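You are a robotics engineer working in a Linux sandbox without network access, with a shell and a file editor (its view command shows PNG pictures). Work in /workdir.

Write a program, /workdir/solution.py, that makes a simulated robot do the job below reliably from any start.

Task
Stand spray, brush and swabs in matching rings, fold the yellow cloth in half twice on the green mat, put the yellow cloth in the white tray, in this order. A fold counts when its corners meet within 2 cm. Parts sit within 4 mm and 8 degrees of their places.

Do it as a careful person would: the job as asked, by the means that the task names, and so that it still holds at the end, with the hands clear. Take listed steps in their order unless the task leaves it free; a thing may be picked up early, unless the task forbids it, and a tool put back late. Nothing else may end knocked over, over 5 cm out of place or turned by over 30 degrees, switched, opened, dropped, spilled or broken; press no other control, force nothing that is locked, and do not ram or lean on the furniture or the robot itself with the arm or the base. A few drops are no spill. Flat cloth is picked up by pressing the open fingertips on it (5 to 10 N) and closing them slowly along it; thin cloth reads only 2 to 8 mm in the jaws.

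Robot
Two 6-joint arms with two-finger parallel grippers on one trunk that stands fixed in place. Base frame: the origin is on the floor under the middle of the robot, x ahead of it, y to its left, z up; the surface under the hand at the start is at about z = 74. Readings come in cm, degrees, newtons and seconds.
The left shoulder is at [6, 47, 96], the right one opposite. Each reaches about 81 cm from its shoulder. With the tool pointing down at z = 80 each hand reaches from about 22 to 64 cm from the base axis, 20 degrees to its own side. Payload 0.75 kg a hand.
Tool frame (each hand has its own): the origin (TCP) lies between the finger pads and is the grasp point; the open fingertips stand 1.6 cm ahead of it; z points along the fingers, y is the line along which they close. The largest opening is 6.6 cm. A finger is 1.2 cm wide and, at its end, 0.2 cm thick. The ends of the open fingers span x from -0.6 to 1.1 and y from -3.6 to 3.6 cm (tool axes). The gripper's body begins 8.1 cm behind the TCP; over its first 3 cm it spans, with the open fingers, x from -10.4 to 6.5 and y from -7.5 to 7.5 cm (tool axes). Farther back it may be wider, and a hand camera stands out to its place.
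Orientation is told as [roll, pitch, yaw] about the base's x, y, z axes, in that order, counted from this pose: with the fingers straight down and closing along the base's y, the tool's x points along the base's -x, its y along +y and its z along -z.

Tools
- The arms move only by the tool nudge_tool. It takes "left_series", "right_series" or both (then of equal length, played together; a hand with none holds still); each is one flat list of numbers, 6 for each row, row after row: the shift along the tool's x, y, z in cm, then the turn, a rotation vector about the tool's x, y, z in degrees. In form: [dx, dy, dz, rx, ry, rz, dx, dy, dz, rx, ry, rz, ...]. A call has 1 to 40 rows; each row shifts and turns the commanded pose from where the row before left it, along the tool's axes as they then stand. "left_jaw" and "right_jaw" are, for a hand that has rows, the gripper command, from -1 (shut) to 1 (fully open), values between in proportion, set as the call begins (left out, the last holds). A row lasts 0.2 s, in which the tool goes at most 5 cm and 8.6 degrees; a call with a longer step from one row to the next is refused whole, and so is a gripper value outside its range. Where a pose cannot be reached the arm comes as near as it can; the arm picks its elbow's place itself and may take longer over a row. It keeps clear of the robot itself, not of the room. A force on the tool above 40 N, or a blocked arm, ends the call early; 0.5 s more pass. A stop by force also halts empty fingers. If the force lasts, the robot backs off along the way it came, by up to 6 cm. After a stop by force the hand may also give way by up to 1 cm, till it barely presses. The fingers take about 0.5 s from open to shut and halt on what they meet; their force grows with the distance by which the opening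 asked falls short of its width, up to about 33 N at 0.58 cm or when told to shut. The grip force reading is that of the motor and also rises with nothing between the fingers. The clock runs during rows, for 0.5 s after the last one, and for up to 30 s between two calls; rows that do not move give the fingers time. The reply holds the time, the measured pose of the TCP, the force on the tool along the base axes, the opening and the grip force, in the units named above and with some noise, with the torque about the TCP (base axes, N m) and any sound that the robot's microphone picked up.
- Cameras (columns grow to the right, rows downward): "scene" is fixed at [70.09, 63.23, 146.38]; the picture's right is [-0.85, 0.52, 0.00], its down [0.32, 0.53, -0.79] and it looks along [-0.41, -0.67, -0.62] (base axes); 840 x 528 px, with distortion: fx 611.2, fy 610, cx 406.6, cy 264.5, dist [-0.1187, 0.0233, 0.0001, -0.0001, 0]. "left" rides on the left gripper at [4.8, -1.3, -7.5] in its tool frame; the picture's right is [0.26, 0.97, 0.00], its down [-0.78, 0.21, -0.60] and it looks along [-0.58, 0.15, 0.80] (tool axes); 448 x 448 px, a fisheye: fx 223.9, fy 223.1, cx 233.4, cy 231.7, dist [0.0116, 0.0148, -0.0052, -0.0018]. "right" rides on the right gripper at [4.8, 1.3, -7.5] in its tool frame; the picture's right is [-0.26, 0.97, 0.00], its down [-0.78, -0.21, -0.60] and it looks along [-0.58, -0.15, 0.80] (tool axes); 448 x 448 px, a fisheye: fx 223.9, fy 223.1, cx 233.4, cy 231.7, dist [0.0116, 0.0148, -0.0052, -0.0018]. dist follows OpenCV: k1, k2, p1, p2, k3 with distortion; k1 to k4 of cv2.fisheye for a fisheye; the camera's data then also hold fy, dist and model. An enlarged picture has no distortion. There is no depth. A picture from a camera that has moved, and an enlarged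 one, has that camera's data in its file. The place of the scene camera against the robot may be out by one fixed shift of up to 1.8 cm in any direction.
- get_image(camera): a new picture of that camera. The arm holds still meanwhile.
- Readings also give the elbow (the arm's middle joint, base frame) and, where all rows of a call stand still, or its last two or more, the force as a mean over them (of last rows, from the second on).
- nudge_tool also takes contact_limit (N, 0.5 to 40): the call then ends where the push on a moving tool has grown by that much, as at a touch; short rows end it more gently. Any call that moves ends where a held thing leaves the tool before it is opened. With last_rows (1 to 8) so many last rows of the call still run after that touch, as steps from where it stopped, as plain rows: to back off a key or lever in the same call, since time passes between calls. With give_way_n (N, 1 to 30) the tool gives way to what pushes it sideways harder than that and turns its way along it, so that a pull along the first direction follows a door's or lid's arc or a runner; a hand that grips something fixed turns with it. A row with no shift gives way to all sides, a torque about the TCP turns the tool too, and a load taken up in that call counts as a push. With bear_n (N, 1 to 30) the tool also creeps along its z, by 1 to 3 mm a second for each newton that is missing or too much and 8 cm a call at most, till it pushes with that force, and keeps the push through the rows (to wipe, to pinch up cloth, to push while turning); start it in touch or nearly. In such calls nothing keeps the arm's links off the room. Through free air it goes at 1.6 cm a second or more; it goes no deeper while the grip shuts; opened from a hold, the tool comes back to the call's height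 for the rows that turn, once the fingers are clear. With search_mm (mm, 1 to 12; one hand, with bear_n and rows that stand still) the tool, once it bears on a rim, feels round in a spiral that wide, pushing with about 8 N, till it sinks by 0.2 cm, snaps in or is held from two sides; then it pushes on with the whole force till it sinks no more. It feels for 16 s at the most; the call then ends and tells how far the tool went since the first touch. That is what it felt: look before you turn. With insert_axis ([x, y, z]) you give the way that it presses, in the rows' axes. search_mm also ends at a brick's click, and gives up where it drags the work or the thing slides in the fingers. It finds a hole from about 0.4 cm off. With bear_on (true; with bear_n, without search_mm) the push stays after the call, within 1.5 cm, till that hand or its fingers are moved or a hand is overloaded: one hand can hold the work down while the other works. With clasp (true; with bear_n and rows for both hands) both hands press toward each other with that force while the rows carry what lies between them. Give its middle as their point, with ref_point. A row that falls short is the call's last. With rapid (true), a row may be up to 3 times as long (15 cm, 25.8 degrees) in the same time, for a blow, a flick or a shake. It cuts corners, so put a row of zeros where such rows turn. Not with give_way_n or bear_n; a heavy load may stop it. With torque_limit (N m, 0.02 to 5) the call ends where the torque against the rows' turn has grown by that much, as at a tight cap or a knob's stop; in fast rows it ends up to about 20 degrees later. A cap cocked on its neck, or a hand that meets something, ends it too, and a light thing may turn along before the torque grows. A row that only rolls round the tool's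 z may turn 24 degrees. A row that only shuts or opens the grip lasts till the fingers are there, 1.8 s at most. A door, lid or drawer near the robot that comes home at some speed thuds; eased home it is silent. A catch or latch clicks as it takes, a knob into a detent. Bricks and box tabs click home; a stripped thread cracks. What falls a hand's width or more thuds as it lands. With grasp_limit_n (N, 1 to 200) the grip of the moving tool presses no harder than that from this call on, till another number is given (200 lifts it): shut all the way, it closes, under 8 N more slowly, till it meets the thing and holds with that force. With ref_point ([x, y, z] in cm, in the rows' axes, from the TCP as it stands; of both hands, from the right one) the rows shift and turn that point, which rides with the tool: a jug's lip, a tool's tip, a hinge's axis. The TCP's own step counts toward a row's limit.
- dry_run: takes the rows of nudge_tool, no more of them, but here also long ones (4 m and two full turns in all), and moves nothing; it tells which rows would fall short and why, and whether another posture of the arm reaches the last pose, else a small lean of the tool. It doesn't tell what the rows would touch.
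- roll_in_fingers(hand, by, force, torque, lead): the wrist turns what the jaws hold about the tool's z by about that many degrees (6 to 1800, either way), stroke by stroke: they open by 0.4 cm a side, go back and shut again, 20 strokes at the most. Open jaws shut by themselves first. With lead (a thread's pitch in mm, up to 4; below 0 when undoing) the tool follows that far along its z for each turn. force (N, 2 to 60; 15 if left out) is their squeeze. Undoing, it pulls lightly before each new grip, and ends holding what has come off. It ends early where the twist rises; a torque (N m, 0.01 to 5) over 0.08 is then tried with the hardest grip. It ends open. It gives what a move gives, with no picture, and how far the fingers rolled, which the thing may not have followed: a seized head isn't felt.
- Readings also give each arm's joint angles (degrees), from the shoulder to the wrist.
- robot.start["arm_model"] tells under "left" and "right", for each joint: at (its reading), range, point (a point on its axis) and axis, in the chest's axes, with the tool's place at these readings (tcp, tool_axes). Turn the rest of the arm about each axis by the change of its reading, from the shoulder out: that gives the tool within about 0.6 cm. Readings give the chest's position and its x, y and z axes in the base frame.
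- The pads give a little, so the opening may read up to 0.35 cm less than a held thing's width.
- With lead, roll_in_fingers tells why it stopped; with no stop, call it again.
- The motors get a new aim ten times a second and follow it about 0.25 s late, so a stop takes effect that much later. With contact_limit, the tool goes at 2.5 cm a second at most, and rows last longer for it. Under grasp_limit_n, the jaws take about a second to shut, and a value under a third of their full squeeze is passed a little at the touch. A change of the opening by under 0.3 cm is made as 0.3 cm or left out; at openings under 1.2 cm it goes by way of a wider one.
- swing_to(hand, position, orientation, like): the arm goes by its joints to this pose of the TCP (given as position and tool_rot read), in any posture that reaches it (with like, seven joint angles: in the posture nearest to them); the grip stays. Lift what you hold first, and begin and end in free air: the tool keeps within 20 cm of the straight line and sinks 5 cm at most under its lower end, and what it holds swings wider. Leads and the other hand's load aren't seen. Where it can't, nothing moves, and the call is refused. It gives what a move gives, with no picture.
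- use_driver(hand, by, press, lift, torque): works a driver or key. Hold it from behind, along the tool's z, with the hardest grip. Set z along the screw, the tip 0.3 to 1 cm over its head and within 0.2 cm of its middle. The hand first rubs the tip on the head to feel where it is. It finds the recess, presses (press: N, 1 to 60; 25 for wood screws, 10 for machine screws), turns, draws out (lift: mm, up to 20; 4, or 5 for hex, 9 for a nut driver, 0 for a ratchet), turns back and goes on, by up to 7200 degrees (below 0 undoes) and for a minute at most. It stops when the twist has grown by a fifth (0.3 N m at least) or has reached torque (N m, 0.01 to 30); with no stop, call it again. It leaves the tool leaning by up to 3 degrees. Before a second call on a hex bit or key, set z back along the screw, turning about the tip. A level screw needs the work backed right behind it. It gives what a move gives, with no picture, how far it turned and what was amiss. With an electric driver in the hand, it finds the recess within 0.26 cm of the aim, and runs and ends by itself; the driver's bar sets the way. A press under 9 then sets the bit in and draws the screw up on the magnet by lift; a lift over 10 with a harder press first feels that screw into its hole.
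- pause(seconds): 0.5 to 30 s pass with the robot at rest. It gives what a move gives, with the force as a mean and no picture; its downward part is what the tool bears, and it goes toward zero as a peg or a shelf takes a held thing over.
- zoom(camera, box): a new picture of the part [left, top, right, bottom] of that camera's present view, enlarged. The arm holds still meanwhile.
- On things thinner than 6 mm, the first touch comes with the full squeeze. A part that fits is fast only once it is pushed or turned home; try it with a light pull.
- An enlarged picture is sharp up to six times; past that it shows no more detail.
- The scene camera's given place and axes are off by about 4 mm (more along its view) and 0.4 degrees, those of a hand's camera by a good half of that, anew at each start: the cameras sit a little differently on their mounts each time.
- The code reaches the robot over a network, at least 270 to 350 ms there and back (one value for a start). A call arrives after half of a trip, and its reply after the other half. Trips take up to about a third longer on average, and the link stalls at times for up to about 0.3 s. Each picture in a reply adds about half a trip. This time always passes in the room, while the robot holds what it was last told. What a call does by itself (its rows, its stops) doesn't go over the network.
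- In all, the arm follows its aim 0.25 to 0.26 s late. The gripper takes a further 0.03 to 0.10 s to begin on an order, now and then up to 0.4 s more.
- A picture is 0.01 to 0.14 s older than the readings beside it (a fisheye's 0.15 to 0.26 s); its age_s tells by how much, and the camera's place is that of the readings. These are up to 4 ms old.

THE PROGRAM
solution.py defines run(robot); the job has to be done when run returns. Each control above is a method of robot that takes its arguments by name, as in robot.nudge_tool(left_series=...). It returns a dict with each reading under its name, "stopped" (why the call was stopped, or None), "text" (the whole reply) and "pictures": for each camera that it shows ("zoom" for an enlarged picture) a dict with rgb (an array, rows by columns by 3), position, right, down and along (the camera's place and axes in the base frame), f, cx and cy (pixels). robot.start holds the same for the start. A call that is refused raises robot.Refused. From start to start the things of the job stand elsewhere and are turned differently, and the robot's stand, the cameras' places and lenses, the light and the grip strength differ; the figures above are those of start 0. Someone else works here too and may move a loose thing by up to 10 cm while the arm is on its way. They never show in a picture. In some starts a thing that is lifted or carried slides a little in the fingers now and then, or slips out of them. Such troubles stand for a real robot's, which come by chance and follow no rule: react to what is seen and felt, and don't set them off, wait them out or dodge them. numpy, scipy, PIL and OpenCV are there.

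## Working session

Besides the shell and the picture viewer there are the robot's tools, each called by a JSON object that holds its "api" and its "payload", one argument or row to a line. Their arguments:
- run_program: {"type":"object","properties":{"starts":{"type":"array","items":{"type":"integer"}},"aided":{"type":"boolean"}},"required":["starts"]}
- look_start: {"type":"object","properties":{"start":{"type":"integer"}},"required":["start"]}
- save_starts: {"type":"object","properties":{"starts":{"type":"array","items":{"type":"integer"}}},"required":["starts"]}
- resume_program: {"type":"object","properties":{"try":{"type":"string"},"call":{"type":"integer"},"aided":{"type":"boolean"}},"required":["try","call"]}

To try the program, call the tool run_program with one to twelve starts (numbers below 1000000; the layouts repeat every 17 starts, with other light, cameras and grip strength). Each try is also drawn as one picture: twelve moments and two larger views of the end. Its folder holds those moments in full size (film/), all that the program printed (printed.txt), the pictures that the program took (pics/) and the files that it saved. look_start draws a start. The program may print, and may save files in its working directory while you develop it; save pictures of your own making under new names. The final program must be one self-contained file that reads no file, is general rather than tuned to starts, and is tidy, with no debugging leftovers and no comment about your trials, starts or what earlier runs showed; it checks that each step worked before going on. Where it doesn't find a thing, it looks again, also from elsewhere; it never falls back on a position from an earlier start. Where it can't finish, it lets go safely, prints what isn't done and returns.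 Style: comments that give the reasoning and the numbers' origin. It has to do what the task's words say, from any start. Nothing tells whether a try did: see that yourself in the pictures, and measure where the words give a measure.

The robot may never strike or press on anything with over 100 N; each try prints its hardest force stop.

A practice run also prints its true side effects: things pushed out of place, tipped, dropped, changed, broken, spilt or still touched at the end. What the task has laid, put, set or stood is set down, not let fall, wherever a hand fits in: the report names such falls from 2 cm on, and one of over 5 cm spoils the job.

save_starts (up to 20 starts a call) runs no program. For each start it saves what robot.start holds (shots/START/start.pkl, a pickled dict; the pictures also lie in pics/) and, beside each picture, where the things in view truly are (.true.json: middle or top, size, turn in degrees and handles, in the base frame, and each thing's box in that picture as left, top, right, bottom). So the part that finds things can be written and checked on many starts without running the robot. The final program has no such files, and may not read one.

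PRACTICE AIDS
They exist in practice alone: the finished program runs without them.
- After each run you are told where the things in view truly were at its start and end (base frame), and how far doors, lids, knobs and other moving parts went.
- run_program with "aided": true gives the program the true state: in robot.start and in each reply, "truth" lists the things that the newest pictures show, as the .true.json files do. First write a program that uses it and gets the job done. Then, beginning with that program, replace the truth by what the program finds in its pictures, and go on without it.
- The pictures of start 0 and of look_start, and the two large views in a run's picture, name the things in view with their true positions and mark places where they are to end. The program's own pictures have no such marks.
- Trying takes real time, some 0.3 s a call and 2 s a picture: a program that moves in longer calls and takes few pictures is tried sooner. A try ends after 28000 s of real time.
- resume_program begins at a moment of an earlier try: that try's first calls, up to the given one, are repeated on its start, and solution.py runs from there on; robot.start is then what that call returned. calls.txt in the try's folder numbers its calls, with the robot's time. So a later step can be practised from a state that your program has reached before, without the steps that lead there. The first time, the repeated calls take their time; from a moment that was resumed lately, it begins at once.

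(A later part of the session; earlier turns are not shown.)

```bash
cd /workdir; cat src/x_all.py; cat src/z_items.py
```

```text
def CORNERS(rig, look=True):
    if look: rig.look()
    return np.array(TRUE('yellow cloth'))

def SCENE(rig, tag, point, m=18):
    v = rig.look(); LOG.image(rig.enlarge(None, v, [point], m).rgb, tag)

def STRIP(rig, tag, away, look=True):
    c = CORNERS(rig, look); f = np.array([away, np.cross(UP, away), UP])
    P(tag, 'c0', c[0], '0-3', (f @ (c[0] - c[3])).round(1), '1-2', (f @ (c[1] - c[2])).round(1), 'top', LOG.truth['yellow cloth']['top_z']); return c

def STACK(rig, tag, away, look=True):
    c = CORNERS(rig, look)[[3, 0, 1, 2]]; d = c - c[0]
    P(tag, 'x', (d @ away).round(1)[1:], 'y', (d @ np.cross(UP, away)).round(1)[1:], 'z', d[1:, 2].round(1), 'max %.1f' % max(length(a - b) for a in c for b in c), 'top', LOG.truth['yellow cloth']['top_z'])

def rel(t, c):
    d = c - t.point; return np.array([d @ t.out, d @ np.cross(UP, t.out), d[2]]).round(1)

class Folder(Fingers):
    def see(self, layers):
        bench, rig = self.bench, self.rig
        bench.travel({hand: (bench.mat.middle + [-11, 15 * hand.side, 20], tool_axes(0)) for hand in rig.hands},
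                     jaws={hand: 0 for hand in rig.hands}, step=4.0)
        views = [bench.locate(hand) for hand in rig.hands] + [rig.look()]
        outline = cloth_outline(views, bench.mat.middle, MAT_TOP + layers * LAYER)
        if outline is None:
            raise Trouble("the yellow cloth was not found")
        LOG.keep('see', *views)
        return Sheet(outline)

    def inspect(self, hand, corner, outward, tag, beyond=3.0):
        pose = hand.within_reach((at_height(corner + outward * beyond, corner[2] + 5.5), tool_axes(bearing(outward) + 180)))
        self.bench.travel({hand: pose}, jaws={hand: 6.6}, step=4.0)
        v = self.bench.locate(hand); z = self.rig.enlarge(hand, v, [corner - outward * 2.0], 4.5); LOG.keep(tag, v, z, guess=corner); LOG.image(z.rgb, tag)

    def nip(self, hands, sheet, skew):
        W = 4.45; rig = self.rig
        def touch(hand, corners, rim):
            along = turn(UP * skew) @ unit(corners[1] - corners[0]); side = sheet.left * hand.side
            middle = corners.mean(0); middle = middle + side * ((rim - middle) @ side - 1.3)
            return Touch(hand, at_height(middle - along * (W / 2 - (0.5 if hand.side < 0 else 0.3)), MAT_TOP + LAYER), along, -90 * hand.side)
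        def ks(hand): return [0, 3] if hand.side > 0 else [1, 2]
        ts = [touch(h, sheet.corners[ks(h)], sheet.rim(sheet.corners[ks(h)].mean(0), sheet.left * h.side)) for h in hands]
        for n, (h, v) in enumerate(zip(hands, self.hover(ts, W, 7.0))):
            LOG.keep('hover1_' + h.name, v); c = CORNERS(rig, False)
            old = sheet.corners[ks(h)]
            if len(hands) == 1 and h.side < 0: old = old + np.outer([0.3, -0.3], sheet.away)
            cs = [corner_in(v, o, sheet.normals[k], 1.5) for o, k in zip(old, ks(h))]
            rim = rim_in(v, sheet.rim(old.mean(0), sheet.left * h.side), sheet.left * h.side, 1.5)
            P('  hover', h.name, *[None if x is None else (x - c[k])[:2] for x, k in zip(cs, ks(h))], None if rim is None else (rim - old.mean(0))[:2])
            cs = np.array([o if x is None else x for o, x in zip(old, cs)])
            ts[n] = touch(h, cs, sheet.rim(old.mean(0), sheet.left * h.side) if rim is None else rim)
        self.press(ts, W, V['force']); self.gather(ts, V['force']); self.lift(ts, 2.0)
        for n, t in enumerate(ts):
            t.skew = skew
            if not t.holds:
                P('EMPTYNIP', t.hand.name); self.fails = getattr(self, 'fails', 0) + 1
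                if self.fails > 3: raise Trouble('no nip')
                ts[n], = self.nip([t.hand], sheet, 0)
        return ts

    def lopsided(self, t, sheet):
        h = t.hand; ks = [0, 3] if h.side > 0 else [1, 2]
        v = self.bench.locate(h); self.rig.look(); c = CORNERS(self.rig, False); LOG.keep('nip_' + h.name, v, point=t.point)
        cs = [corner_in(v, sheet.corners[k] - sheet.normals[k][0] * 2.8, sheet.normals[k], 2.0) for k in ks]
        seen = None if any(x is None for x in cs) else round((np.mean(cs, 0) - t.point) @ sheet.away, 2)
        P('NIP', h.name, t.lean, h.opening, 'ASYM %.2f' % ((c[ks].mean(0) - t.point) @ sheet.away), 'seen', seen, 'span %.1f' % length(c[ks[0]] - c[ks[1]]), 'z %.1f' % t.point[2])
        if not t.holds: raise Trouble('no nip')

    def first_fold(self):
        bench, rig = self.bench, self.rig; mat = bench.mat; sheet = self.see(1); self.side = sheet.size
        ts = self.nip(list(rig.hands), sheet, V['skew']) if V['both'] else self.nip([bench.left], sheet, V['skew']) + self.nip([bench.right], sheet, V['skew'])
        start = {t: t.point for t in ts}
        self.follow(ts, lambda t, x: (at_height(start[t], MAT_TOP + 4.2), t.axes), [1])
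        for t in ts:
            self.lopsided(t, sheet); t.axes = turn(-UP * t.skew) @ t.axes
        start = {t: t.point for t in ts}; away, u = heading(mat.yaw), heading(mat.yaw - 90)
        span = level(start[ts[0]] - start[ts[1]]); yaw = wrap(mat.yaw - bearing(span))
        hang, extra, clear = 13.7, 5, 2.0
        m0 = (start[ts[0]] + start[ts[1]]) / 2; centre = mat.middle - u * (-0.5 - mat.middle[1]) - away * 2.4 + UP * 0.6; high = centre[2] + hang + clear
        self.follow(ts, lambda t, x: (at_height(start[t], start[t][2] + x * (high - start[t][2])), t.axes), np.linspace(0.25, 1, 4))
        m1 = centre - u * (hang + extra)
        self.follow(ts, lambda t, x: (at_height(m0 + (m1 - m0) * x + turn(UP * yaw * x) @ span * t.hand.side / 2, high), turn(UP * yaw * x) @ t.axes), np.linspace(0.05, 1, 20), 1.5)
        STRIP(rig, '  hang', away); SCENE(rig, 'hang', at_height(m1, 82), 24)
        self.follow(ts, lambda t, x: (centre + away * length(span) / 2 * t.hand.side - u * (hang + extra) * (1 - x) + UP * (hang + clear) * (1 - x ** 1.4), turn(UP * yaw) @ t.axes), np.linspace(0, 1, 13)[1:])
        rig.stay(hands_of(ts), 2, jaws=jaws_of(ts, 2.4)); self.shift(ts, UP * 5)

    def pinch(self, rims, out, yaws, d, layers, roll, force, leans):
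        rig = self.rig; z = MAT_TOP + layers * LAYER * 0.8; w = min((d + 1.0) / np.cos(np.radians(roll)), 6.6)
        ts = [Touch(h, at_height(rim - out * d, z), out, yaws[h], roll, leans[h]) for h, rim in rims.items()]
        for t, v in zip(ts, self.hover(ts, w)):
            r = rim_in(v, at_height(rims[t.hand], MAT_TOP + 0.15), out, 2.0); P('  rim', None if r is None else (r - rims[t.hand])[:2]); LOG.keep('hover_' + t.hand.name, v)
            if r is not None: rims[t.hand] = r; t.spot = at_height(r - out * d, z)
        self.press(ts, w, force); self.sweep(ts, w, 0, force)
        if not all(t.holds for t in ts): raise Trouble('EMPTY')
        self.lift(ts, 1.0); s = rig.look()
        for t in ts:
            v = rig.look(t.hand); zz = rig.enlarge(t.hand, v, [t.point], 6); c = CORNERS(rig, False)
            P('PINCHED', t.hand.name, t.lean, t.hand.opening, 'd %.1f' % ((rims[t.hand] - t.spot) @ out), *(('c1', rel(t, c[1]), 'c2', rel(t, c[2])) if layers == 2 else ()))
            LOG.image(zz.rgb, 'pinch'); LOG.keep('pinch', v, zz, s, point=t.point)
        return ts

    def square_up(self):
        bench, rig = self.bench, self.rig; L, R = rig.hands; away = heading(bench.mat.yaw); left = np.cross(UP, away)
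        c = STRIP(rig, 'LAID1', away)
        bench.travel({R: (bench.mat.middle + [-11, -15, 20], tool_axes(0))}, step=4.0)
        for _ in range(2):
            es = [(c[3] - c[0]) @ left + 0.3, (c[2] - c[1]) @ left + 0.2]; k = int(abs(es[1]) > abs(es[0]))
            if abs(es[k]) < 0.8: break
            self.drag(L, at_height(c[k] + (away if k else -away) * 2.5 - left * 2.5, MAT_TOP + 0.4), left * es[k]); P('  drag', k, round(es[k], 1))
            c = STRIP(rig, 'DRAG1', away)

    def second_fold(self):
        bench, rig = self.bench, self.rig; L, R = rig.hands
        sheet = self.see(2); c = STRIP(rig, 'FOLD1', sheet.away, False)
        a, b = sheet.corners[0], sheet.corners[3]
        away = unit(b - a); right = np.cross(away, UP); P('  a b', (a - c[2])[:2], (b - c[3])[:2])
        b = b - away * max((c[0] - c[3]) @ away, 0) + right * max((c[3] - c[0]) @ right, 0)
        wide = (sheet.rim(a + away * 2.5, right) - a) @ right
        bench.travel({h: (at_height([31, a[1] - 8 + 14 * h.side], TABLE + 18), tool_axes(90 * h.side)) for h in rig.hands}, step=4.0)
        ts = self.pinch({L: sheet.rim(a + right * V['e'], -away), R: sheet.rim(a + right * (wide - 2.4), -away)}, -away, {L: 90, R: -90}, V['d'], 2, V['roll'], 7, {L: range(34, 43, 2), R: range(20, 5, -2)})
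        start = {t: t.point for t in ts}
        ends = {t: at_height(b + mirrored(level(t.spot - a), away) + away * V['over'] - right * 0.8, MAT_TOP + 1.1) for t in ts}
        rolls = {t: next((r for r in range(-20, 45, 2) if t.hand.reaches(t.pose(ends[t] + away * 1.5, t.rolled(r)))), 30) for t in ts}; P('  rolls', list(rolls.values()))
        def place(t, x):
            f = x if x < 0.5 else 0.5 + np.sin(np.pi * (x - 0.5)) / 2
            return start[t] + f * (ends[t] - start[t]) + UP * 9 * np.sin(np.pi * x), t.rolled(t.roll + (rolls[t] - t.roll) * f)
        self.follow(ts, place, np.linspace(0.05, 0.8, 16)); bench.locate(L), bench.locate(R)
        self.follow(ts, place, np.linspace(0.85, 0.999, 4), 0.8); k2 = CORNERS(rig)
        P('  moved', level(k2[0] - c[0]), 'tip', rel(ts[0], k2[3]), L.opening, R.opening, 'c1', rel(ts[0], k2[1]), 'c2', rel(ts[0], k2[2]))
        LOG.keep('down', rig.look(L), rig.look(R), rig.look(), tips=[t.point for t in ts])
        self.shift(ts, away * V['free'][0] + UP * 0.3, 0.5, hold=1, jaws=jaws_of(ts, V['free'][1]))
        self.shift(ts, UP * 5.5 + away * V['free'][2])
        rig.move({h: [(h.pose[0] + UP * 7 - right * 6 * h.side - away * 6, h.pose[1])] for h in rig.hands}, step=2)
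        STACK(rig, 'FOLD2', away)
        self.see(4); self.inspect(L, b + UP * 0.5, heading(bearing(away) + 30), 'far2')
        t = Touch(L, at_height(b + right * 1.6 - away * 6.5, MAT_TOP + 0.8), away, -90, V['wipe'], range(0, 43, 2)); self.hover([t], 0)
        self.press([t], 0, 8); self.sweep([t], 0, 6.4, 8)
        P('  wiped', rel(t, CORNERS(rig)[2]), t.lean); t.spot = t.point
        self.lift([t], 3); STACK(rig, 'WIPED', away)
        self.inspect(L, b + UP * 0.5, heading(bearing(away) + 30), 'far3')
        c = CORNERS(rig); z = c[2][2] - c[3][2] - 0.6
        t = Touch(L, at_height(c[2] + right * 0.9 + away * (0.3 * z - 0.9), MAT_TOP + 0.8), right, 0); self.hover([t], 0); m = t.middle(0)
        self.follow([t], lambda t, x: (m + away * x[0] + UP * x[1], t.axes), [(-2.5, z + 1), (-1.0, z * 0.6 + 0.3), (0, 0.3)], 0.5)
        rig.stay([L], V['hold'] * 5, **bearing_down([t], 12)); P('  iron at', rel(t, CORNERS(rig)[2]), t.lean); t.spot = t.point
        self.lift([t], 3); STACK(rig, 'IRONED', away)
        self.inspect(L, b + UP * 0.5, heading(bearing(away) + 30), 'far4')

    def put_in_tray(self):
        bench, rig = self.bench, self.rig; L, R = rig.hands
        for views in bench.overviews(bench.beyond_tray()):
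            if bench.see_tray(views): break
        sheet = self.see(4); bench.travel({L: bench.parked(L)}, step=4.0); P('  size', sheet.size)
        tray = bench.tray; o = sheet.outline; out, side = -sheet.away, sheet.left
        middle = out * ((o @ out).max() + (o @ out).min()) / 2 + side * ((o @ side).max() + (o @ side).min()) / 2 + UP * MAT_TOP
        roll, d, force = V['T']
        t, = self.pinch({R: sheet.rim(middle, out)}, out, {R: 90}, d, 4, roll, force, {R: range(0, 41, 2)}); STACK(rig, '  gripped', -out, False)
        u = heading(tray.yaw - 90); yaw = wrap(bearing(u) - bearing(out)); end = at_height(tray.well + u * (7.6 - d), TRAY_FLOOR + 1.0)
        Lt = 11; c0 = level(t.spot - out * Lt); c1 = level(end - u * (Lt + 2))
        s = np.linalg.solve(np.c_[out[:2], u[:2]], (c1 - c0)[:2]); knee = c0 + out * s[0]; r = min(s); H = V['HT']; LR = V['LR']
        def axes(y, x): return turn(UP * y) @ turn(np.cross(UP, out) * (roll * (1 - x) + LR * x)) @ tool_axes(t.yaw, t.lean * (1 - x))
        def curve(t, x):
            a, b = knee - out * r, knee + u * r
            c = (1 - x) ** 2 * a + 2 * x * (1 - x) * knee + x * x * b; dd = unit((1 - x) * (knee - a) + x * (b - knee))
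            return at_height(c + dd * Lt, MAT_TOP + 3 + (H - 3) * smooth_step(x / 0.6)), axes(wrap(bearing(dd) - bearing(out)), x)
        self.follow([t], lambda t, x: (at_height(t.spot, MAT_TOP + 3), t.axes), [1], 1.0); STACK(rig, '  up3', -out)
        self.follow([t], curve, np.linspace(0.05, 1, 20), 1.0); STACK(rig, '  curve', -u)
        self.follow([t], lambda t, x: (end - u * 5 * (1 - x) + UP * (MAT_TOP + H - end[2]) * (1 - x ** 1.4), axes(yaw, 1)), np.linspace(0, 1, 6), 1.0)
        SCENE(rig, 'laid', t.point - u * 4, 15); STACK(rig, '  laid', -u, False)
        if V['back']:
            self.shift([t], -u * V['back'], 0.6, hold=1); STACK(rig, '  pushed', -u); self.shift([t], u * V['back'] * 0.5, 0.6, hold=1)
        rig.stay([R], 2, jaws={R: 2.4}); self.shift([t], UP * 6)
        STACK(rig, 'TRAY', -u); c = CORNERS(rig, False); P('well', (np.array(LOG.truth['yellow cloth']['centre']) - tray.well)[:2], 'c3', (c[3] - tray.well)[:2], 'tray moved', (np.array(TRUE('white tray')[0]) - tray.middle)[:2])
        bench.travel({R: (at_height(tray.well + [6, 2, 0], TABLE + 18), tool_axes(0))}, jaws={R: 6.6})
        v = rig.look(R); z = rig.enlarge(R, v, [tray.well], 12); LOG.image(z.rgb, 'TRAY'); LOG.keep('TRAY', v, z, rig.look())
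        corner = tray.well - u * 8 - heading(tray.yaw) * 8 + UP * 0.5
        self.inspect(R, corner, heading(tray.yaw + 135), 'tray3', -1.0)
        c = CORNERS(rig, False); spot = c[2] + u * V['drag'][0] + heading(tray.yaw) * V['drag'][1]
        t = Touch(R, at_height(spot - heading(tray.yaw) * 1.5, TRAY_FLOOR + 0.7), heading(tray.yaw), -90); self.hover([t], 3.0); self.press([t], 3.0, V['drag'][2]); p = t.point
        rig.push({R: -u * 2.5}, 6, **bearing_down([t], V['drag'][2])); P('  dragged', (t.point - p) @ -u); t.spot = t.point; self.lift([t], 3); STACK(rig, 'DRAG', -u); P('  c3 moved', (CORNERS(rig, False)[3] - c[3])[:2])

V = dict(both=1, skew=0, force=8, d=(5.8, 5.2, 5.8, 2.9)[VAR % 4], roll=(7, 9, 11, 9)[VAR % 4], over=0.3, e=3.0, free=(1.6, 4.0, 1.0), wipe=(-3, -7)[VAR // 4 % 2], hold=(2, 7)[VAR // 2 % 2])
def run(robot):
    robot = LOG.wrap(robot)
    try:
        P('V', *[V[k] for k in ('d', 'roll', 'wipe', 'hold')]); bench = Bench(robot); bench.survey(); F = Folder(bench)
        F.first_fold(); F.square_up(); F.second_fold()
    except Exception as e:
        import traceback; P('TROUBLE', traceback.format_exc()[-700:])
    finally:
        LOG.save()
def run(robot):
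    robot = LOG.wrap(robot); LOG.drawing = False
    try:
        bench = Bench(robot)
        bench.survey()
        bench.rig.move({bench.left: [bench.parked(bench.left)]}, step=4.5)
        for item in ITEMS:
            Stander(bench, item).run()
    except Exception as e:
        import traceback; P('TROUBLE', traceback.format_exc()[-900:])
    finally:
        LOG.save()
```

```bash
cd /workdir; cat src/f_items.py
```

```text
# ---------------------------------------------------------------- standing an item in its ring

PAD = np.array([0.0, 0.0, 0.6])   # the middle of the pads' flat ends, in the tool frame
SQUEEZE = 25                      # newtons: firm, and under the full 33 that could dent a thin tube


class Stander:
    """Takes one item with the right hand and stands it in its ring."""

    def __init__(self, bench, item):
        self.bench, self.rig, self.hand, self.item = bench, bench.rig, bench.right, item
        self.held = None   # foot and axis in the tool frame

    def run(self):
        for _ in range(5):
            self.find()
            if self.pick() and self.carry() and self.insert() and self.is_home():
                self.bench.filled.append(self.item)
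                return
        raise Trouble(f"the {self.item.name} could not be stood in its ring")

    def find(self):
        for views in self.bench.overviews(self.bench.beyond_tray()):
            if self.bench.see_tray(views):
                self.bench.see_items(views)
                if self.item in self.bench.places:
                    return
        raise Trouble(f"the {self.item.name} or the tray was not found")

    def grip_pose(self, foot, axes):
        return foot + UP * self.item.grip - axes @ PAD, axes

    def plan_grip(self, foot):
        """The axes and opening that leave most room round the upright item.

        The tool leans 25 degrees or more in the plane of its pads: that gives reach, keeps the pads along
        the item, lifts the housing over its top and shows its foot to the camera.
        """
        hand, others, radial = self.hand, self.bench.obstacles(self.item), bearing(foot - self.hand.shoulder)
        best = -np.inf, None, None
        for yaw in radial + np.arange(-70, 71, 7):
            for lean in range(25, 55, 3):
                pose = self.grip_pose(foot, tool_axes(yaw, lean))
                if not (hand.reaches(pose) and hand.reaches(raised(pose, 8))):
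                    continue
                for play in (1.1, 0.8, 0.5):
                    opening = 2 * (self.item.radius + play)
                    room = min(clearance(p, opening, others) for p in (pose, backed(pose, 2), backed(pose, 5)))
                    mark = min(room, 1.2) + 0.6 * play - 0.004 * abs(yaw - radial) - 0.015 * lean
                    if mark > best[0]:
                        best = mark, pose[1], opening
                        P_ = np.round([room, yaw, lean, play], 1)  # dbg
        if best[1] is None:
            raise Trouble(f"the {self.item.name} is out of reach")
        P('plan', self.item.name, P_)  # dbg
        return best[1:]

    def pick(self):
        """Close in on the item with a fresh look before each step, since it may have been moved."""
        hand, rig, item = self.hand, self.rig, self.item
        foot = self.bench.places[item][0]
        axes, opening = self.plan_grip(foot)
        self.bench.travel({hand: backed(self.grip_pose(foot, axes), 9)}, jaws={hand: opening})
        for back, reach in ((3.0, 1.2), (0.0, 0.6), (0.0, 0.6)):
            foot, _, fit = fit_item([rig.look(hand)], item, foot, UP, (0.8, 0.8, 0.4), 0.5, reach)
            P('see', item.name, foot, round(fit, 2), TRUE(NAMES[item.name]))  # dbg
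            if fit < GOOD_FIT:
                return self.withdraw(opening)
            pose = backed(self.grip_pose(foot, axes), back)
            if length(pose[0] - hand.pose[0]) > 1:
                rig.move({hand: [pose]}, step=1.5, hold=1)
            elif length(pose[0] - hand.pose[0]) > 0.4:
                # A short step gets lost in the joints' friction; coming down anew lands within 1 mm.
                rig.move({hand: [backed(pose, 2), pose]}, step=1.0, hold=1)
        self.held = self.in_hand(foot, UP)
        rig.stay([hand], 4, jaws={hand: 0}, grasp_limit_n=SQUEEZE)
        SHOW('gripped', hand)  # dbg
        return self.holding() or self.withdraw(opening)

    def holding(self):
        """The pads give, so the opening reads up to 0.35 cm under the item's width."""
        return -0.5 < self.hand.opening - 2 * self.item.radius < 0.3

    def withdraw(self, opening):
        """Open and back out along the fingers, the way they came. Returns False, for a step that failed."""
        self.rig.stay([self.hand], 4, jaws={self.hand: opening})
        pose = self.hand.pose
        self.rig.move({self.hand: [raised(backed(pose, 2), 1), raised(backed(pose, 8), 2)]}, step=1.2)
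        return False

    def in_hand(self, foot, axis):
        point, axes = self.hand.pose
        return (foot - point) @ axes, axis @ axes

    def in_world(self, pose=None):
        point, axes = pose or self.hand.pose
        return point + axes @ self.held[0], axes @ self.held[1]

    def see_held(self):
        """Measure how the item sits in the fingers now; it may have slid or turned in them."""
        item, (foot, axis) = self.item, self.in_world()
        view = self.rig.look(self.hand)
        grip, hinge = foot + axis * item.grip, self.hand.pose[1][:, 1]
        fits = []
        # It can only slide along itself and turn in the plane of the pads.
        for slid, turned in [(0, 0)] + [(s, t) for s in (0, 1, -1, 2) for t in (0, -10, 10, -20, 20)][1:]:
            axis = turn(hinge * turned) @ self.in_world()[1]
            fits.append(fit_item([view], item, grip - axis * (item.grip + slid), axis, (0.4, 0.4, 0.4), 5.0, 0.8))
            if fits[-1][2] > 0.85:
                break
        foot, axis, _ = max(fits, key=lambda fitted: fitted[2])
        close = self.rig.enlarge(self.hand, view, [foot, foot + axis * item.grip], item.radius + 0.4)
        foot, axis, fit = fit_item([close], item, foot, axis, (0.4, 0.4, 0.4), 5.0, 0.4)
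        new = self.in_hand(foot, axis); P('held', item.name, len(fits), round(fit, 2), 'change', new[0] - self.held[0], np.degrees(new[1] - self.held[1]), TRUE(NAMES[item.name]))  # dbg
        if fit > GOOD_FIT:
            self.held = self.in_hand(foot, axis)

    def upright_pose(self, foot, yaw):
        """The pose, at about that yaw, in which the held item stands upright with its foot at a place."""
        axes = tool_axes(yaw, np.degrees(np.arctan2(-self.held[1][0], -self.held[1][2])))
        axes = turn_between(axes @ self.held[1], UP) @ axes
        return foot - axes @ self.held[0], axes

    def plan_release(self, foot):
        """The yaw that leaves most room to stand the held item at a place, open the fingers and leave."""
        hand, item = self.hand, self.item
        others, radial = self.bench.obstacles(item), bearing(foot - hand.shoulder)
        others = others[length((others - foot)[:, :2]) > item.rim + 0.1]

        def mark(yaw):
            pose = self.upright_pose(foot, yaw)
            if not (hand.reaches(pose) and hand.reaches(raised(pose, 9))):
                return -np.inf
            room = min(clearance(p, 2 * item.radius + 1.4, others) for p in (pose, raised(pose, 3), backed(pose, 3)))
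            return min(room, 1.5) - 0.01 * abs(yaw - radial)

        return max(radial + np.arange(-70, 71, 5), key=mark)

    def carry(self):
        """Bring the item over its ring, no higher than the things on the way ask for."""
        hand, item, ring = self.hand, self.item, self.bench.tray.ring(self.item)
        self.yaw, others = self.plan_release(ring), self.bench.obstacles(item)
        near = cKDTree(others)
        for height in (6.5, 9.0, 10.5, 13.5):   # over the rings, the swabs, the brush and the spray
            start = raised(hand.pose, TABLE + height - self.in_world()[0][2])
            end = self.upright_pose(at_height(ring, TABLE + height), self.yaw)
            way = [blend(start, end, share) for share in np.linspace(0, 1, 15)]
            if all(clearance(pose, hand.opening, others) > 1.5
                   and near.query(item.surface(*self.in_world(pose)))[0].min() > 1.5 for pose in way):
                break
        P('carry', height, round(self.yaw))  # dbg
        self.rig.move({hand: [start, end]}, step=1.8, hold=1)
        return self.holding()

    def see_ring(self, ring):
        """The ring's foot, from a guess that may be 2 cm off; None if it isn't there."""
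        def fitted(view, guess, spread, reach):
            view.block(self.item.surface(*self.in_world()), margin=0.01 * view.f[0])
            x, fit = fit_edges([view], lambda x, view: self.item.ring_outline(guess + x, view.eye), spread, reach)
            P('  ring', guess + x, round(fit, 2))  # dbg
            return guess + x, fit

        view = self.rig.look(self.hand)
        offsets = [np.zeros(3)] + [heading(angle) * r for r in (1, 2) for angle in np.arange(0, 360, 60 / r)]
        for offset in offsets:
            foot, fit = fitted(view, ring + offset, (0.6, 0.6, 0.3), 0.7)
            if fit > 0.65:
                close = self.rig.enlarge(self.hand, view, [foot, foot + UP * RING_HEIGHT], self.item.rim + 0.6)
                foot, fit = fitted(close, foot, (0.3, 0.3, 0.1), 0.4)
                if fit > 0.65:
                    return foot
        return None

    def lower(self, foot, heights, step, **options):
        """Take the upright item's foot through some heights over a place; returns how far it stays above."""
        self.rig.move({self.hand: [self.upright_pose(foot + UP * h, self.yaw) for h in heights]},
                      step=step, hold=1, **options)
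        return self.in_world()[0][2] - foot[2] - heights[-1]

    def insert(self):
        """Lower the item into its ring and let go.

        The ring leaves 0.75 mm of play, and the bevel of the item's foot finds it from 2 mm off. The hand's
        camera sees both, so its own error drops out. A foot that lands on the rim stays behind its aim; it
        is lifted, measured again and tried beside.
        """
        bench, item = self.bench, self.item
        ring = bench.tray.ring(item)
        for offset in [np.zeros(3)] * 2 + [heading(angle) * 0.17 for angle in (0, 180, 90, 270, 45, 225)]:
            if not self.holding():
                return False
            self.see_held()
            ring = self.see_ring(ring)
            if ring is None:
                # The tray has been moved: look from higher up, and go there.
                self.lower(self.in_world()[0], [TABLE + 13.5 - self.in_world()[0][2]], 1.8)
                if bench.see_tray([self.rig.look(self.hand), self.rig.look()]):
                    self.carry()
                ring = bench.tray.ring(item)
                continue
            self.lower(ring + offset, [max(self.in_world()[0][2] - ring[2], RING_HEIGHT + 2), RING_HEIGHT + 1.2], 0.8)
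            seen = self.see_ring(ring)
            if seen is None:
                continue
            ring = seen
            behind = self.lower(ring + offset, [RING_HEIGHT + 0.7, RING_HEIGHT - 0.7], 0.25, pressing=True)
            P('ENTER', item.name, offset[:2], self.in_world()[0] - ring, LOG.calls[-1]['right']['F'])  # dbg
            if behind < 0.45 and self.lower(ring, [1.2], 0.4, pressing=True) < 0.6:
                # If it sits high in the fingers, these stop over the rim and it slides down the last millimetres.
                tips = self.hand.pose[0] + finger_corners(self.hand.opening, 1) @ self.hand.pose[1].T
                lowest = max(RING_HEIGHT + 0.15 + self.in_world()[0][2] - tips[:, 2].min(), -0.2)
                behind = self.lower(ring, [lowest], 0.4, pressing=True)
                P('HOME', self.in_world()[0] - ring, LOG.calls[-1]['right']['F'])  # dbg
                if behind + lowest < 1.2:
                    self.ring = ring
                    self.rig.ease([self.hand])
                    self.withdraw(2 * item.radius + 1.4)
                    return True
            self.lower(ring, [RING_HEIGHT + 2.4], 0.6)
        raise Trouble(f"the {item.name} would not go into its ring")

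    def is_home(self):
        """Whether the top of the item's body shows over its ring, seen from 30 degrees above the table."""
        hand, item = self.hand, self.item
        yaw = bearing(self.ring - hand.shoulder)
        self.bench.travel({hand: (at_height(self.ring, TABLE + 12) - heading(yaw) * 14, tool_axes(yaw, 30))},
                          jaws={hand: FULL_OPENING})
        top = self.ring + UP * (item.body - 0.5) + np.outer([-0.4, 0, 0.4], heading(yaw + 90))
        home = coloured([self.rig.look(hand)], item.colour, top)
        P('RESULT', self.item.name, home, TRUE(NAMES[self.item.name]), TRUE('white tray'))  # dbg
        return home.any()
```

```bash
cd /workdir; cat src/d_solids.py; cat dev/c.sh; cat dev/kv.py; ls runs | tail -15; ls runs/036_start122 runs/036_start122/film 2>/dev/null | head -80
```

```text
# ---------------------------------------------------------------- round things and their rings

class Item:
    """A round thing that goes into the ring of its colour. All sizes are measured on the things."""

    def __init__(self, name, colour, radius, body, crown, height, grip, slot):
        self.name, self.colour = name, colour
        self.radius, self.body = radius, body       # the coloured cylinder
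        self.crown, self.height = crown, height     # radius and top of the cap, bristles or swab heads
        self.grip = grip                            # where the fingers take it, from its foot
        self.slot = slot                            # its ring's place, left of the middle ring
        self.bore, self.rim = radius + 0.075, radius + 0.405

    def outline(self, foot, axis, eye):
        """The edges of the coloured cylinder: (colour, points, outward normals)."""
        edge = limb(foot, axis, self.radius, eye)
        bevel = 0.15
        foot_seen = (eye - foot) @ axis < 0
        span = (edge, 360 - edge) if foot_seen else (-edge, edge)
        points, normals = arc(foot + axis * bevel, axis, self.radius - bevel, eye, *span, 18)
        return [(self.colour, *flanks(foot, axis, self.radius, 0.3, self.body - 0.3, eye, 16)),
                (self.colour, points + bevel * normals, normals)]

    def outline_over_ring(self, foot, eye):
        return [(self.colour, *flanks(foot, UP, self.radius, RING_HEIGHT + 0.6, self.body - 0.2, eye, 12))]

    def ring_outline(self, foot, eye, filled=False):
        """The ring against the tray, and its lit top face against its shaded walls."""
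        edge, top = limb(foot, UP, self.rim, eye), foot + UP * RING_HEIGHT
        near = [(self.colour, *flanks(foot, UP, self.rim, 0.3, RING_HEIGHT - 0.3, eye, 7)),
                (self.colour, *arc(foot, UP, self.rim, eye, -edge, edge, 16)),
                ("white", *arc(top, UP, self.rim, eye, -edge, edge, 16))]
        if filled:
            return near + self.outline_over_ring(foot, eye)
        bore, outward = arc(top, UP, self.bore, eye, 0, 350, 36)
        return near + [(self.colour, *arc(top, UP, self.rim, eye, edge, 360 - edge, 16)), ("white", bore, -outward)]

    def surface(self, foot, axis):
        return np.r_[tube(foot, axis, self.radius, 0, self.body), tube(foot, axis, self.crown, self.body, self.height)]


# The grip leaves the fingertips over the ring when the thing is home, and lies over its centre of mass.
ITEMS = (Item("spray", "blue", 1.6, 7.8, 1.0, 11.2, 6.0, 6.6),
         Item("brush", "red", 1.1, 5.3, 0.95, 8.5, 4.9, 0.0),
         Item("swabs", "black", 1.4, 6.7, 1.25, 8.0, 5.2, -6.2))
RING_HEIGHT = 3.0
TRAY_FLOOR = TABLE + 0.4
TRAY_SIZE = np.array([26.0, 20.6])
RINGS_FROM_MIDDLE = 10.1        # along the tray, from its middle to the row of rings
WELL_FROM_MIDDLE = -2.7         # and to the middle of the 19.8 cm square well for the cloth


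def limb(foot, axis, radius, eye):
    """The angle, from the side that faces the eye, at which a cylinder turns out of sight."""
    return np.degrees(np.arccos(min(radius / length(np.cross(eye - foot, axis)), 0.99)))


def spokes(axis, first, angles):
    angles = np.radians(angles)[:, None]
    return np.cos(angles) * first + np.sin(angles) * np.cross(axis, first)


def arc(middle, axis, radius, eye, start, end, count):
    """Points of a circle, with the outward normals of the planes in which the eye sees it there."""
    radial = spokes(axis, across(axis, eye - middle), np.linspace(start, end, count))
    points = middle + radius * radial
    normals = unit(np.cross(np.cross(axis, radial), points - eye))
    return points, normals * np.sign((normals * radial).sum(1))[:, None]


def flanks(foot, axis, radius, low, high, eye, count):
    edge = limb(foot, axis, radius, eye)
    normals = np.repeat(spokes(axis, across(axis, eye - foot), [-edge, edge]), count, 0)
    return foot + radius * normals + np.tile(np.linspace(low, high, count), 2)[:, None] * axis, normals


def tube(foot, axis, radius, low, high):
    radial = spokes(axis, across(axis, np.array([0.48, 0.6, 0.64])), np.arange(0, 360, 30))
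    levels = np.linspace(low, high, int((high - low) / 0.7) + 2)
    return (foot + radius * radial + levels[:, None, None] * axis).reshape(-1, 3)


# Weights on red, green and blue that make the step from a grey ground to each colour about 1, once it is
# divided by the brightness. "white" is for a lit face beside a shaded one.
TINTS = {"blue": np.array([-3.0, 0, 3.0]), "red": np.array([2.2, -2.2, 0]), "black": -np.ones(3), "white": np.ones(3)}


def brightness(colours):
    return colours.sum(-1) + 40   # the 40 keeps the grain of dark pixels down


def tint(colours, colour):
    return -np.log(brightness(colours)) if colour == "black" else colours @ TINTS[colour] / brightness(colours)


def contrast(views, outline):
    """How well an outline that may be 3 mm off parts its colour from the ground: 0 to about 1."""
    total, count = 0.0, 10.0   # an outline that is hardly seen gets no high mark
    for view in views:
        for colour, points, normals in outline(view.eye):
            if colour != "white":
                inside, outside = view.colours(points - 0.35 * normals), view.colours(points + 0.35 * normals)
                step = tint(inside, colour) - tint(outside, colour)
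                seen = view.shows(points + 0.35 * normals)
                total += np.clip(step / 0.5, -0.5, 1)[seen].sum()
                count += seen.sum()
    return total / count


def coloured(views, colour, points):
    """Which points show a colour in some view."""
    found = np.zeros(points.shape[:-1], bool)
    for view in views:
        colours = view.colours(points)
        if colour == "black":   # no hue to go by: it is what is much darker than most of the picture
            match = brightness(colours) < 0.58 * np.median(brightness(view.smooth[view.blocked == 0]))
        else:
            match = tint(colours, colour) > 0.5
        found |= match & view.shows(points)
    return found


def table_grid(middle, half, step):
    steps = np.arange(-half, half + 1e-6, step)
    return at_height(middle, TABLE) + np.stack(np.meshgrid(steps, steps, [0.0]), -1).reshape(-1, 3)


def nearest_edges(view, colour, points, normals, reach):
    """How far along its normal each point's edge lies, whether there is one, and the picture's grain in cm."""
    pixel = length(points - view.eye).mean() / view.f[0]
    half, span = max(1.2 * pixel, reach / 8), max(reach, 2.5 * pixel)
    offsets = np.linspace(-span, span, 25)
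    inside, outside = (view.colours(points[:, None] + (offsets + side * half)[:, None] * normals[:, None])
                       for side in (-1, 1))
    # From afar only a step toward the right colour counts. Close by, any sharp step does: gloss washes
    # the colour out at a cylinder's sides, and a thing in its ring has the same colour on both.
    steps = (inside - outside) @ TINTS[colour] if reach > 0.2 else 2.5 * length(inside - outside)
    steps /= brightness(inside.mean(1))[:, None]
    peak = np.argmax(steps * (1 - 0.35 * (offsets / span) ** 2), 1)
    height = steps[np.arange(len(points)), peak]
    mass = np.clip(steps - 0.6 * height[:, None], 0, None) + 1e-9
    mass *= np.abs(offsets - offsets[peak][:, None]) < 1.5 * half
    return mass @ offsets / mass.sum(1), (height > 0.1) & (peak > 0) & (peak < 24), pixel


def fit_edges(views, outline, spread, reach=1.0):
    """Least squares fit of outline(x, view) to the edges in some views, from x = 0 give or take `spread`.

    Returns x and the share of the visible outline that then lies on an edge.
    """
    x, prior = np.zeros(len(spread)), np.diag(np.array(spread, float) ** -2)
    for limit in np.r_[np.geomspace(reach, 0.15, 5), 0.1, 0.1]:
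        slopes, misses, weights, fits = [], [], [], []
        for view in views:
            varied = [outline(x + 1e-3 * step, view) for step in np.eye(len(x))]
            for part, (colour, points, normals) in enumerate(outline(x, view)):
                miss, found, pixel = nearest_edges(view, colour, points, normals, limit)
                seen = view.shows(points)
                noise = np.hypot(0.8 * pixel, 0.015)
                scale = max(limit / 4, noise)
                slopes.append(np.stack([((other[part][1] - points) * normals).sum(1) / 1e-3 for other in varied], 1))
                misses.append(miss)
                weights.append((found & seen) / (1 + (miss / scale) ** 2) ** 2 / noise ** 2)
                fits.append((found & (np.abs(miss) < 1.5 * scale))[seen])
                LOG.edges(view, points, seen, found & (np.abs(miss) < 1.5 * scale), limit == reach and part == 0 and view is views[0])  # dbg
        slopes, misses, weights, fits = map(np.concatenate, (slopes, misses, weights, fits))
        x = x + np.linalg.solve(slopes.T * weights @ slopes + prior, slopes.T @ (weights * misses) - prior @ x)
    LOG.draw(slopes.T * weights @ slopes + prior)  # dbg
    return x, fits.sum() / max(len(fits), 20)


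def fit_item(views, item, foot, axis, spread, lean, reach=1.0):
    """An item's foot and axis near a guess, and how well they fit. It leans about the place of the grip."""
    first = across(axis, np.array([0.48, 0.6, 0.64]))
    sideways = np.array([first, np.cross(axis, first)])

    def place(x):
        leant = unit(axis + np.radians(x[3:]) @ sideways)
        return foot + x[:3] + item.grip * (axis - leant), leant

    x, fit = fit_edges(views, lambda x, view: item.outline(*place(x), view.eye), [*spread, lean, lean], reach)
    return *place(x), fit


class Tray:
    """The tray, placed by the foot of its middle ring and the bearing from its well to its rings."""

    def __init__(self, foot, yaw, filled):
        self.foot, self.yaw, self.filled = foot, yaw, filled   # filled: the items that stand in it
        self.middle = foot - heading(yaw) * RINGS_FROM_MIDDLE
        self.well = self.middle + heading(yaw) * WELL_FROM_MIDDLE

    def ring(self, item):
        return self.foot + heading(self.yaw + 90) * item.slot

    def holds(self, points, margin=0.0):
        local = (points - self.middle) @ turn(UP * self.yaw)
        return (np.abs(local[..., :2]) < TRAY_SIZE / 2 + margin).all(-1)

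    def surface(self):
        return np.concatenate([tube(self.ring(item), UP, item.rim, 2, RING_HEIGHT) for item in ITEMS]
                              + [item.surface(self.ring(item), UP) for item in self.filled])

    def outline(self, eye):
        return [part for item in ITEMS for part in item.ring_outline(self.ring(item), eye, item in self.filled)]

    def fitted(self, views, reach=0.8):
        def varied(x):
            return Tray(self.foot + x[:3], self.yaw + x[3], self.filled)

        x, fit = fit_edges(views, lambda x, view: varied(x).outline(view.eye), [1.0, 1.0, 0.3, 4.0], reach)
        return varied(x), fit


def find_tray(views, grid, filled):
    """The tray from its blue and its red ring, which nothing else matches as a pair; or None."""
    def best_rings(item):
        feet = grid + UP * (TRAY_FLOOR - TABLE)
        wall = tube(np.zeros(3), UP, (item.bore + item.rim) / 2, RING_HEIGHT, RING_HEIGHT)[:12]
        feet = feet[coloured(views, item.colour, feet + UP * 2.2)]
        feet = feet[coloured(views, item.colour, feet[:, None] + wall).mean(1) > 0.4]
        marks = [contrast(views, lambda eye: item.ring_outline(foot, eye, item in filled)) for foot in feet]
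        return feet[np.argsort(marks)[::-1][:25]]

    blue, red = ITEMS[:2]
    reds, blues = best_rings(red), best_rings(blue)
    trays = [Tray(r, bearing(b - r) - 90, filled) for r in reds for b in blues
             if abs(length(b - r) - blue.slot) < 0.4]
    marks = [contrast(views, tray.outline) for tray in trays]
    P('tray marks', len(reds), len(blues), len(trays), np.max(marks, initial=0))  # dbg
    return trays[np.argmax(marks)] if trays and max(marks) > 0.3 else None


def find_standing(views, item, grid):
    """The best place on the grid for an upright item, and its mark."""
    feet = grid[coloured(views, item.colour, grid + UP * 1.5)]
    feet = feet[coloured(views, item.colour, feet[:, None] + np.outer([0.3, 3.0, item.body - 0.6], UP)).sum(1) >= 2]
    marks = [contrast(views, lambda eye: item.outline(foot, UP, eye)) for foot in feet]
    return (feet[np.argmax(marks)], max(marks)) if marks else (None, 0.0)


# ---------------------------------------------------------------- room for the gripper

# Lower and upper corners in the tool frame: the fingers' rail, the wrist, and the housing and the
# camera that stand out on either side (the camera is taken on both sides of the middle).
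GRIPPER_BOXES = np.array([[[-3.2, -7.7, -12.0], [3.2, 7.7, -8.1]], [[-4.0, -4.0, -24.0], [4.0, 4.0, -12.0]],
                          [[-10.8, -2.6, -14.0], [-3.0, 2.6, -8.1]], [[3.0, -2.8, -10.0], [6.5, 2.8, -6.5]]])


def clearance(pose, opening, points):
    """The least distance from the gripper to some points."""
    local = (points - pose[0]) @ pose[1]
    x, y, z = np.abs(local[:, 0]), np.abs(local[:, 1]) - opening / 2, local[:, 2]
    width = np.clip((TIP - z) / 5.1, 0, 1)   # the wedge of finger_corners
    beyond = np.c_[x - 0.6 - 2.1 * width, np.maximum(-y, y - 0.3 - 2.4 * width), np.maximum(z - TIP, -8.1 - z)]
    boxes = np.maximum(GRIPPER_BOXES[:, :1] - local, local - GRIPPER_BOXES[:, 1:])
    outside = np.concatenate([beyond[None], boxes])
    return (length(np.maximum(outside, 0)) + np.minimum(outside.max(-1), 0)).min()


def backed(pose, distance):
    return pose[0] - distance * pose[1][:, 2], pose[1]


def raised(pose, height):
    return pose[0] + UP * height, pose[1]


#!/bin/bash
# usage: c.sh RUN regex [width] -- one line per start
for d in $(ls -d /workdir/runs/$1_start* | sort -t t -k3 -n); do echo "$(basename $d | sed 's/.*start//'): $(grep -E "$2" $d/out.txt | sed -E "s/^#[0-9]+ t=[0-9]+ +//; s/'//g; s/  +/ /g; s/\[ /[/g; s/ \]/]/g; s/np.float64//g; s/left/L/g; s/right/R/g; s/([0-9])\. /\1 /g; s/([0-9])\.\]/\1]/g; s/(^|[ [-])0\./\1./g; ${4:-}" | cut -c1-${3:-170} | tr '\n' '|')"; done
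import sys, pickle, glob, os, re
import numpy as np, cv2
def load_src(*names):
    g = {}
    src = ''.join(open('/workdir/src/' + n).read() + '\n' for n in ('a_base.py', 'dbg.py') + names)
    exec(compile(src, 'src', 'exec'), g); return g
def views_of(G, f):
    d = pickle.load(open(f, 'rb')); vs = []
    for w in d['views']:
        v = G['View'].__new__(G['View']); v.__dict__.update(w); v.smooth = cv2.GaussianBlur(v.rgb.astype(np.float32), (0, 0), 0.7); vs.append(v)
    return vs, d
def ortho(v, c, half, n, z):
    s = np.linspace(half, -half, n); X, Y = np.meshgrid(s, s, indexing='ij')
    P = np.dstack([c[0] + X, c[1] + Y, np.full_like(X, z)])
    return v.sample(v.rgb, v.project(P)).clip(0, 255).astype(np.uint8)
def mark(m, c, half, p, col):
    n = m.shape[0]; cv2.circle(m, (int((half - (p[1] - c[1])) / 2 / half * n), int((half - (p[0] - c[0])) / 2 / half * n)), 2, col, -1)
def sheet(ims, cols, f='/tmp/m.png'):
    from PIL import Image
    h = max(m.shape[0] for m in ims); w = max(m.shape[1] for m in ims)
    out = np.zeros((h * ((len(ims) - 1) // cols + 1), w * cols, 3), np.uint8)
    for k, m in enumerate(ims): out[k // cols * h:k // cols * h + m.shape[0], k % cols * w:k % cols * w + m.shape[1]] = m
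    Image.fromarray(out).save(f)
def runs(r): return sorted(glob.glob(f'/workdir/runs/{r}_start*'), key=lambda d: int(d.split('start')[-1]))
035_start56
035_start74
035_start92
036_start104
036_start12
036_start122
036_start140
036_start158
036_start176
036_start194
036_start30
036_start48
036_start66
036_start84
036_start86
runs/036_start122:
calls.txt
dbg_008_map.png
dbg_027_hang.png
dbg_036_map.png
dbg_051_pinch.png
dbg_053_pinch.png
dbg_069_map.png
dbg_072_far2.png
dbg_091_far3.png
dbg_103_far4.png
film
film.png
keep_008_see.pkl
keep_011_hover1_left.pkl
keep_011_hover1_right.pkl
keep_020_nip_left.pkl
keep_022_nip_right.pkl
keep_036_see.pkl
keep_040_hover_left.pkl
keep_040_hover_right.pkl
keep_051_pinch.pkl
keep_053_pinch.pkl
keep_061_down.pkl
keep_069_see.pkl
keep_072_far2.pkl
keep_091_far3.pkl
keep_103_far4.pkl
log.pkl
out.txt
pics
printed.txt
solution.py

runs/036_start122/film:
00_0s.png
01_8s.png
02_34s.png
03_47s.png
04_55s.png
05_71s.png
06_94s.png
07_109s.png
08_122s.png
09_145s.png
10_171s.png
11_191s.png
```

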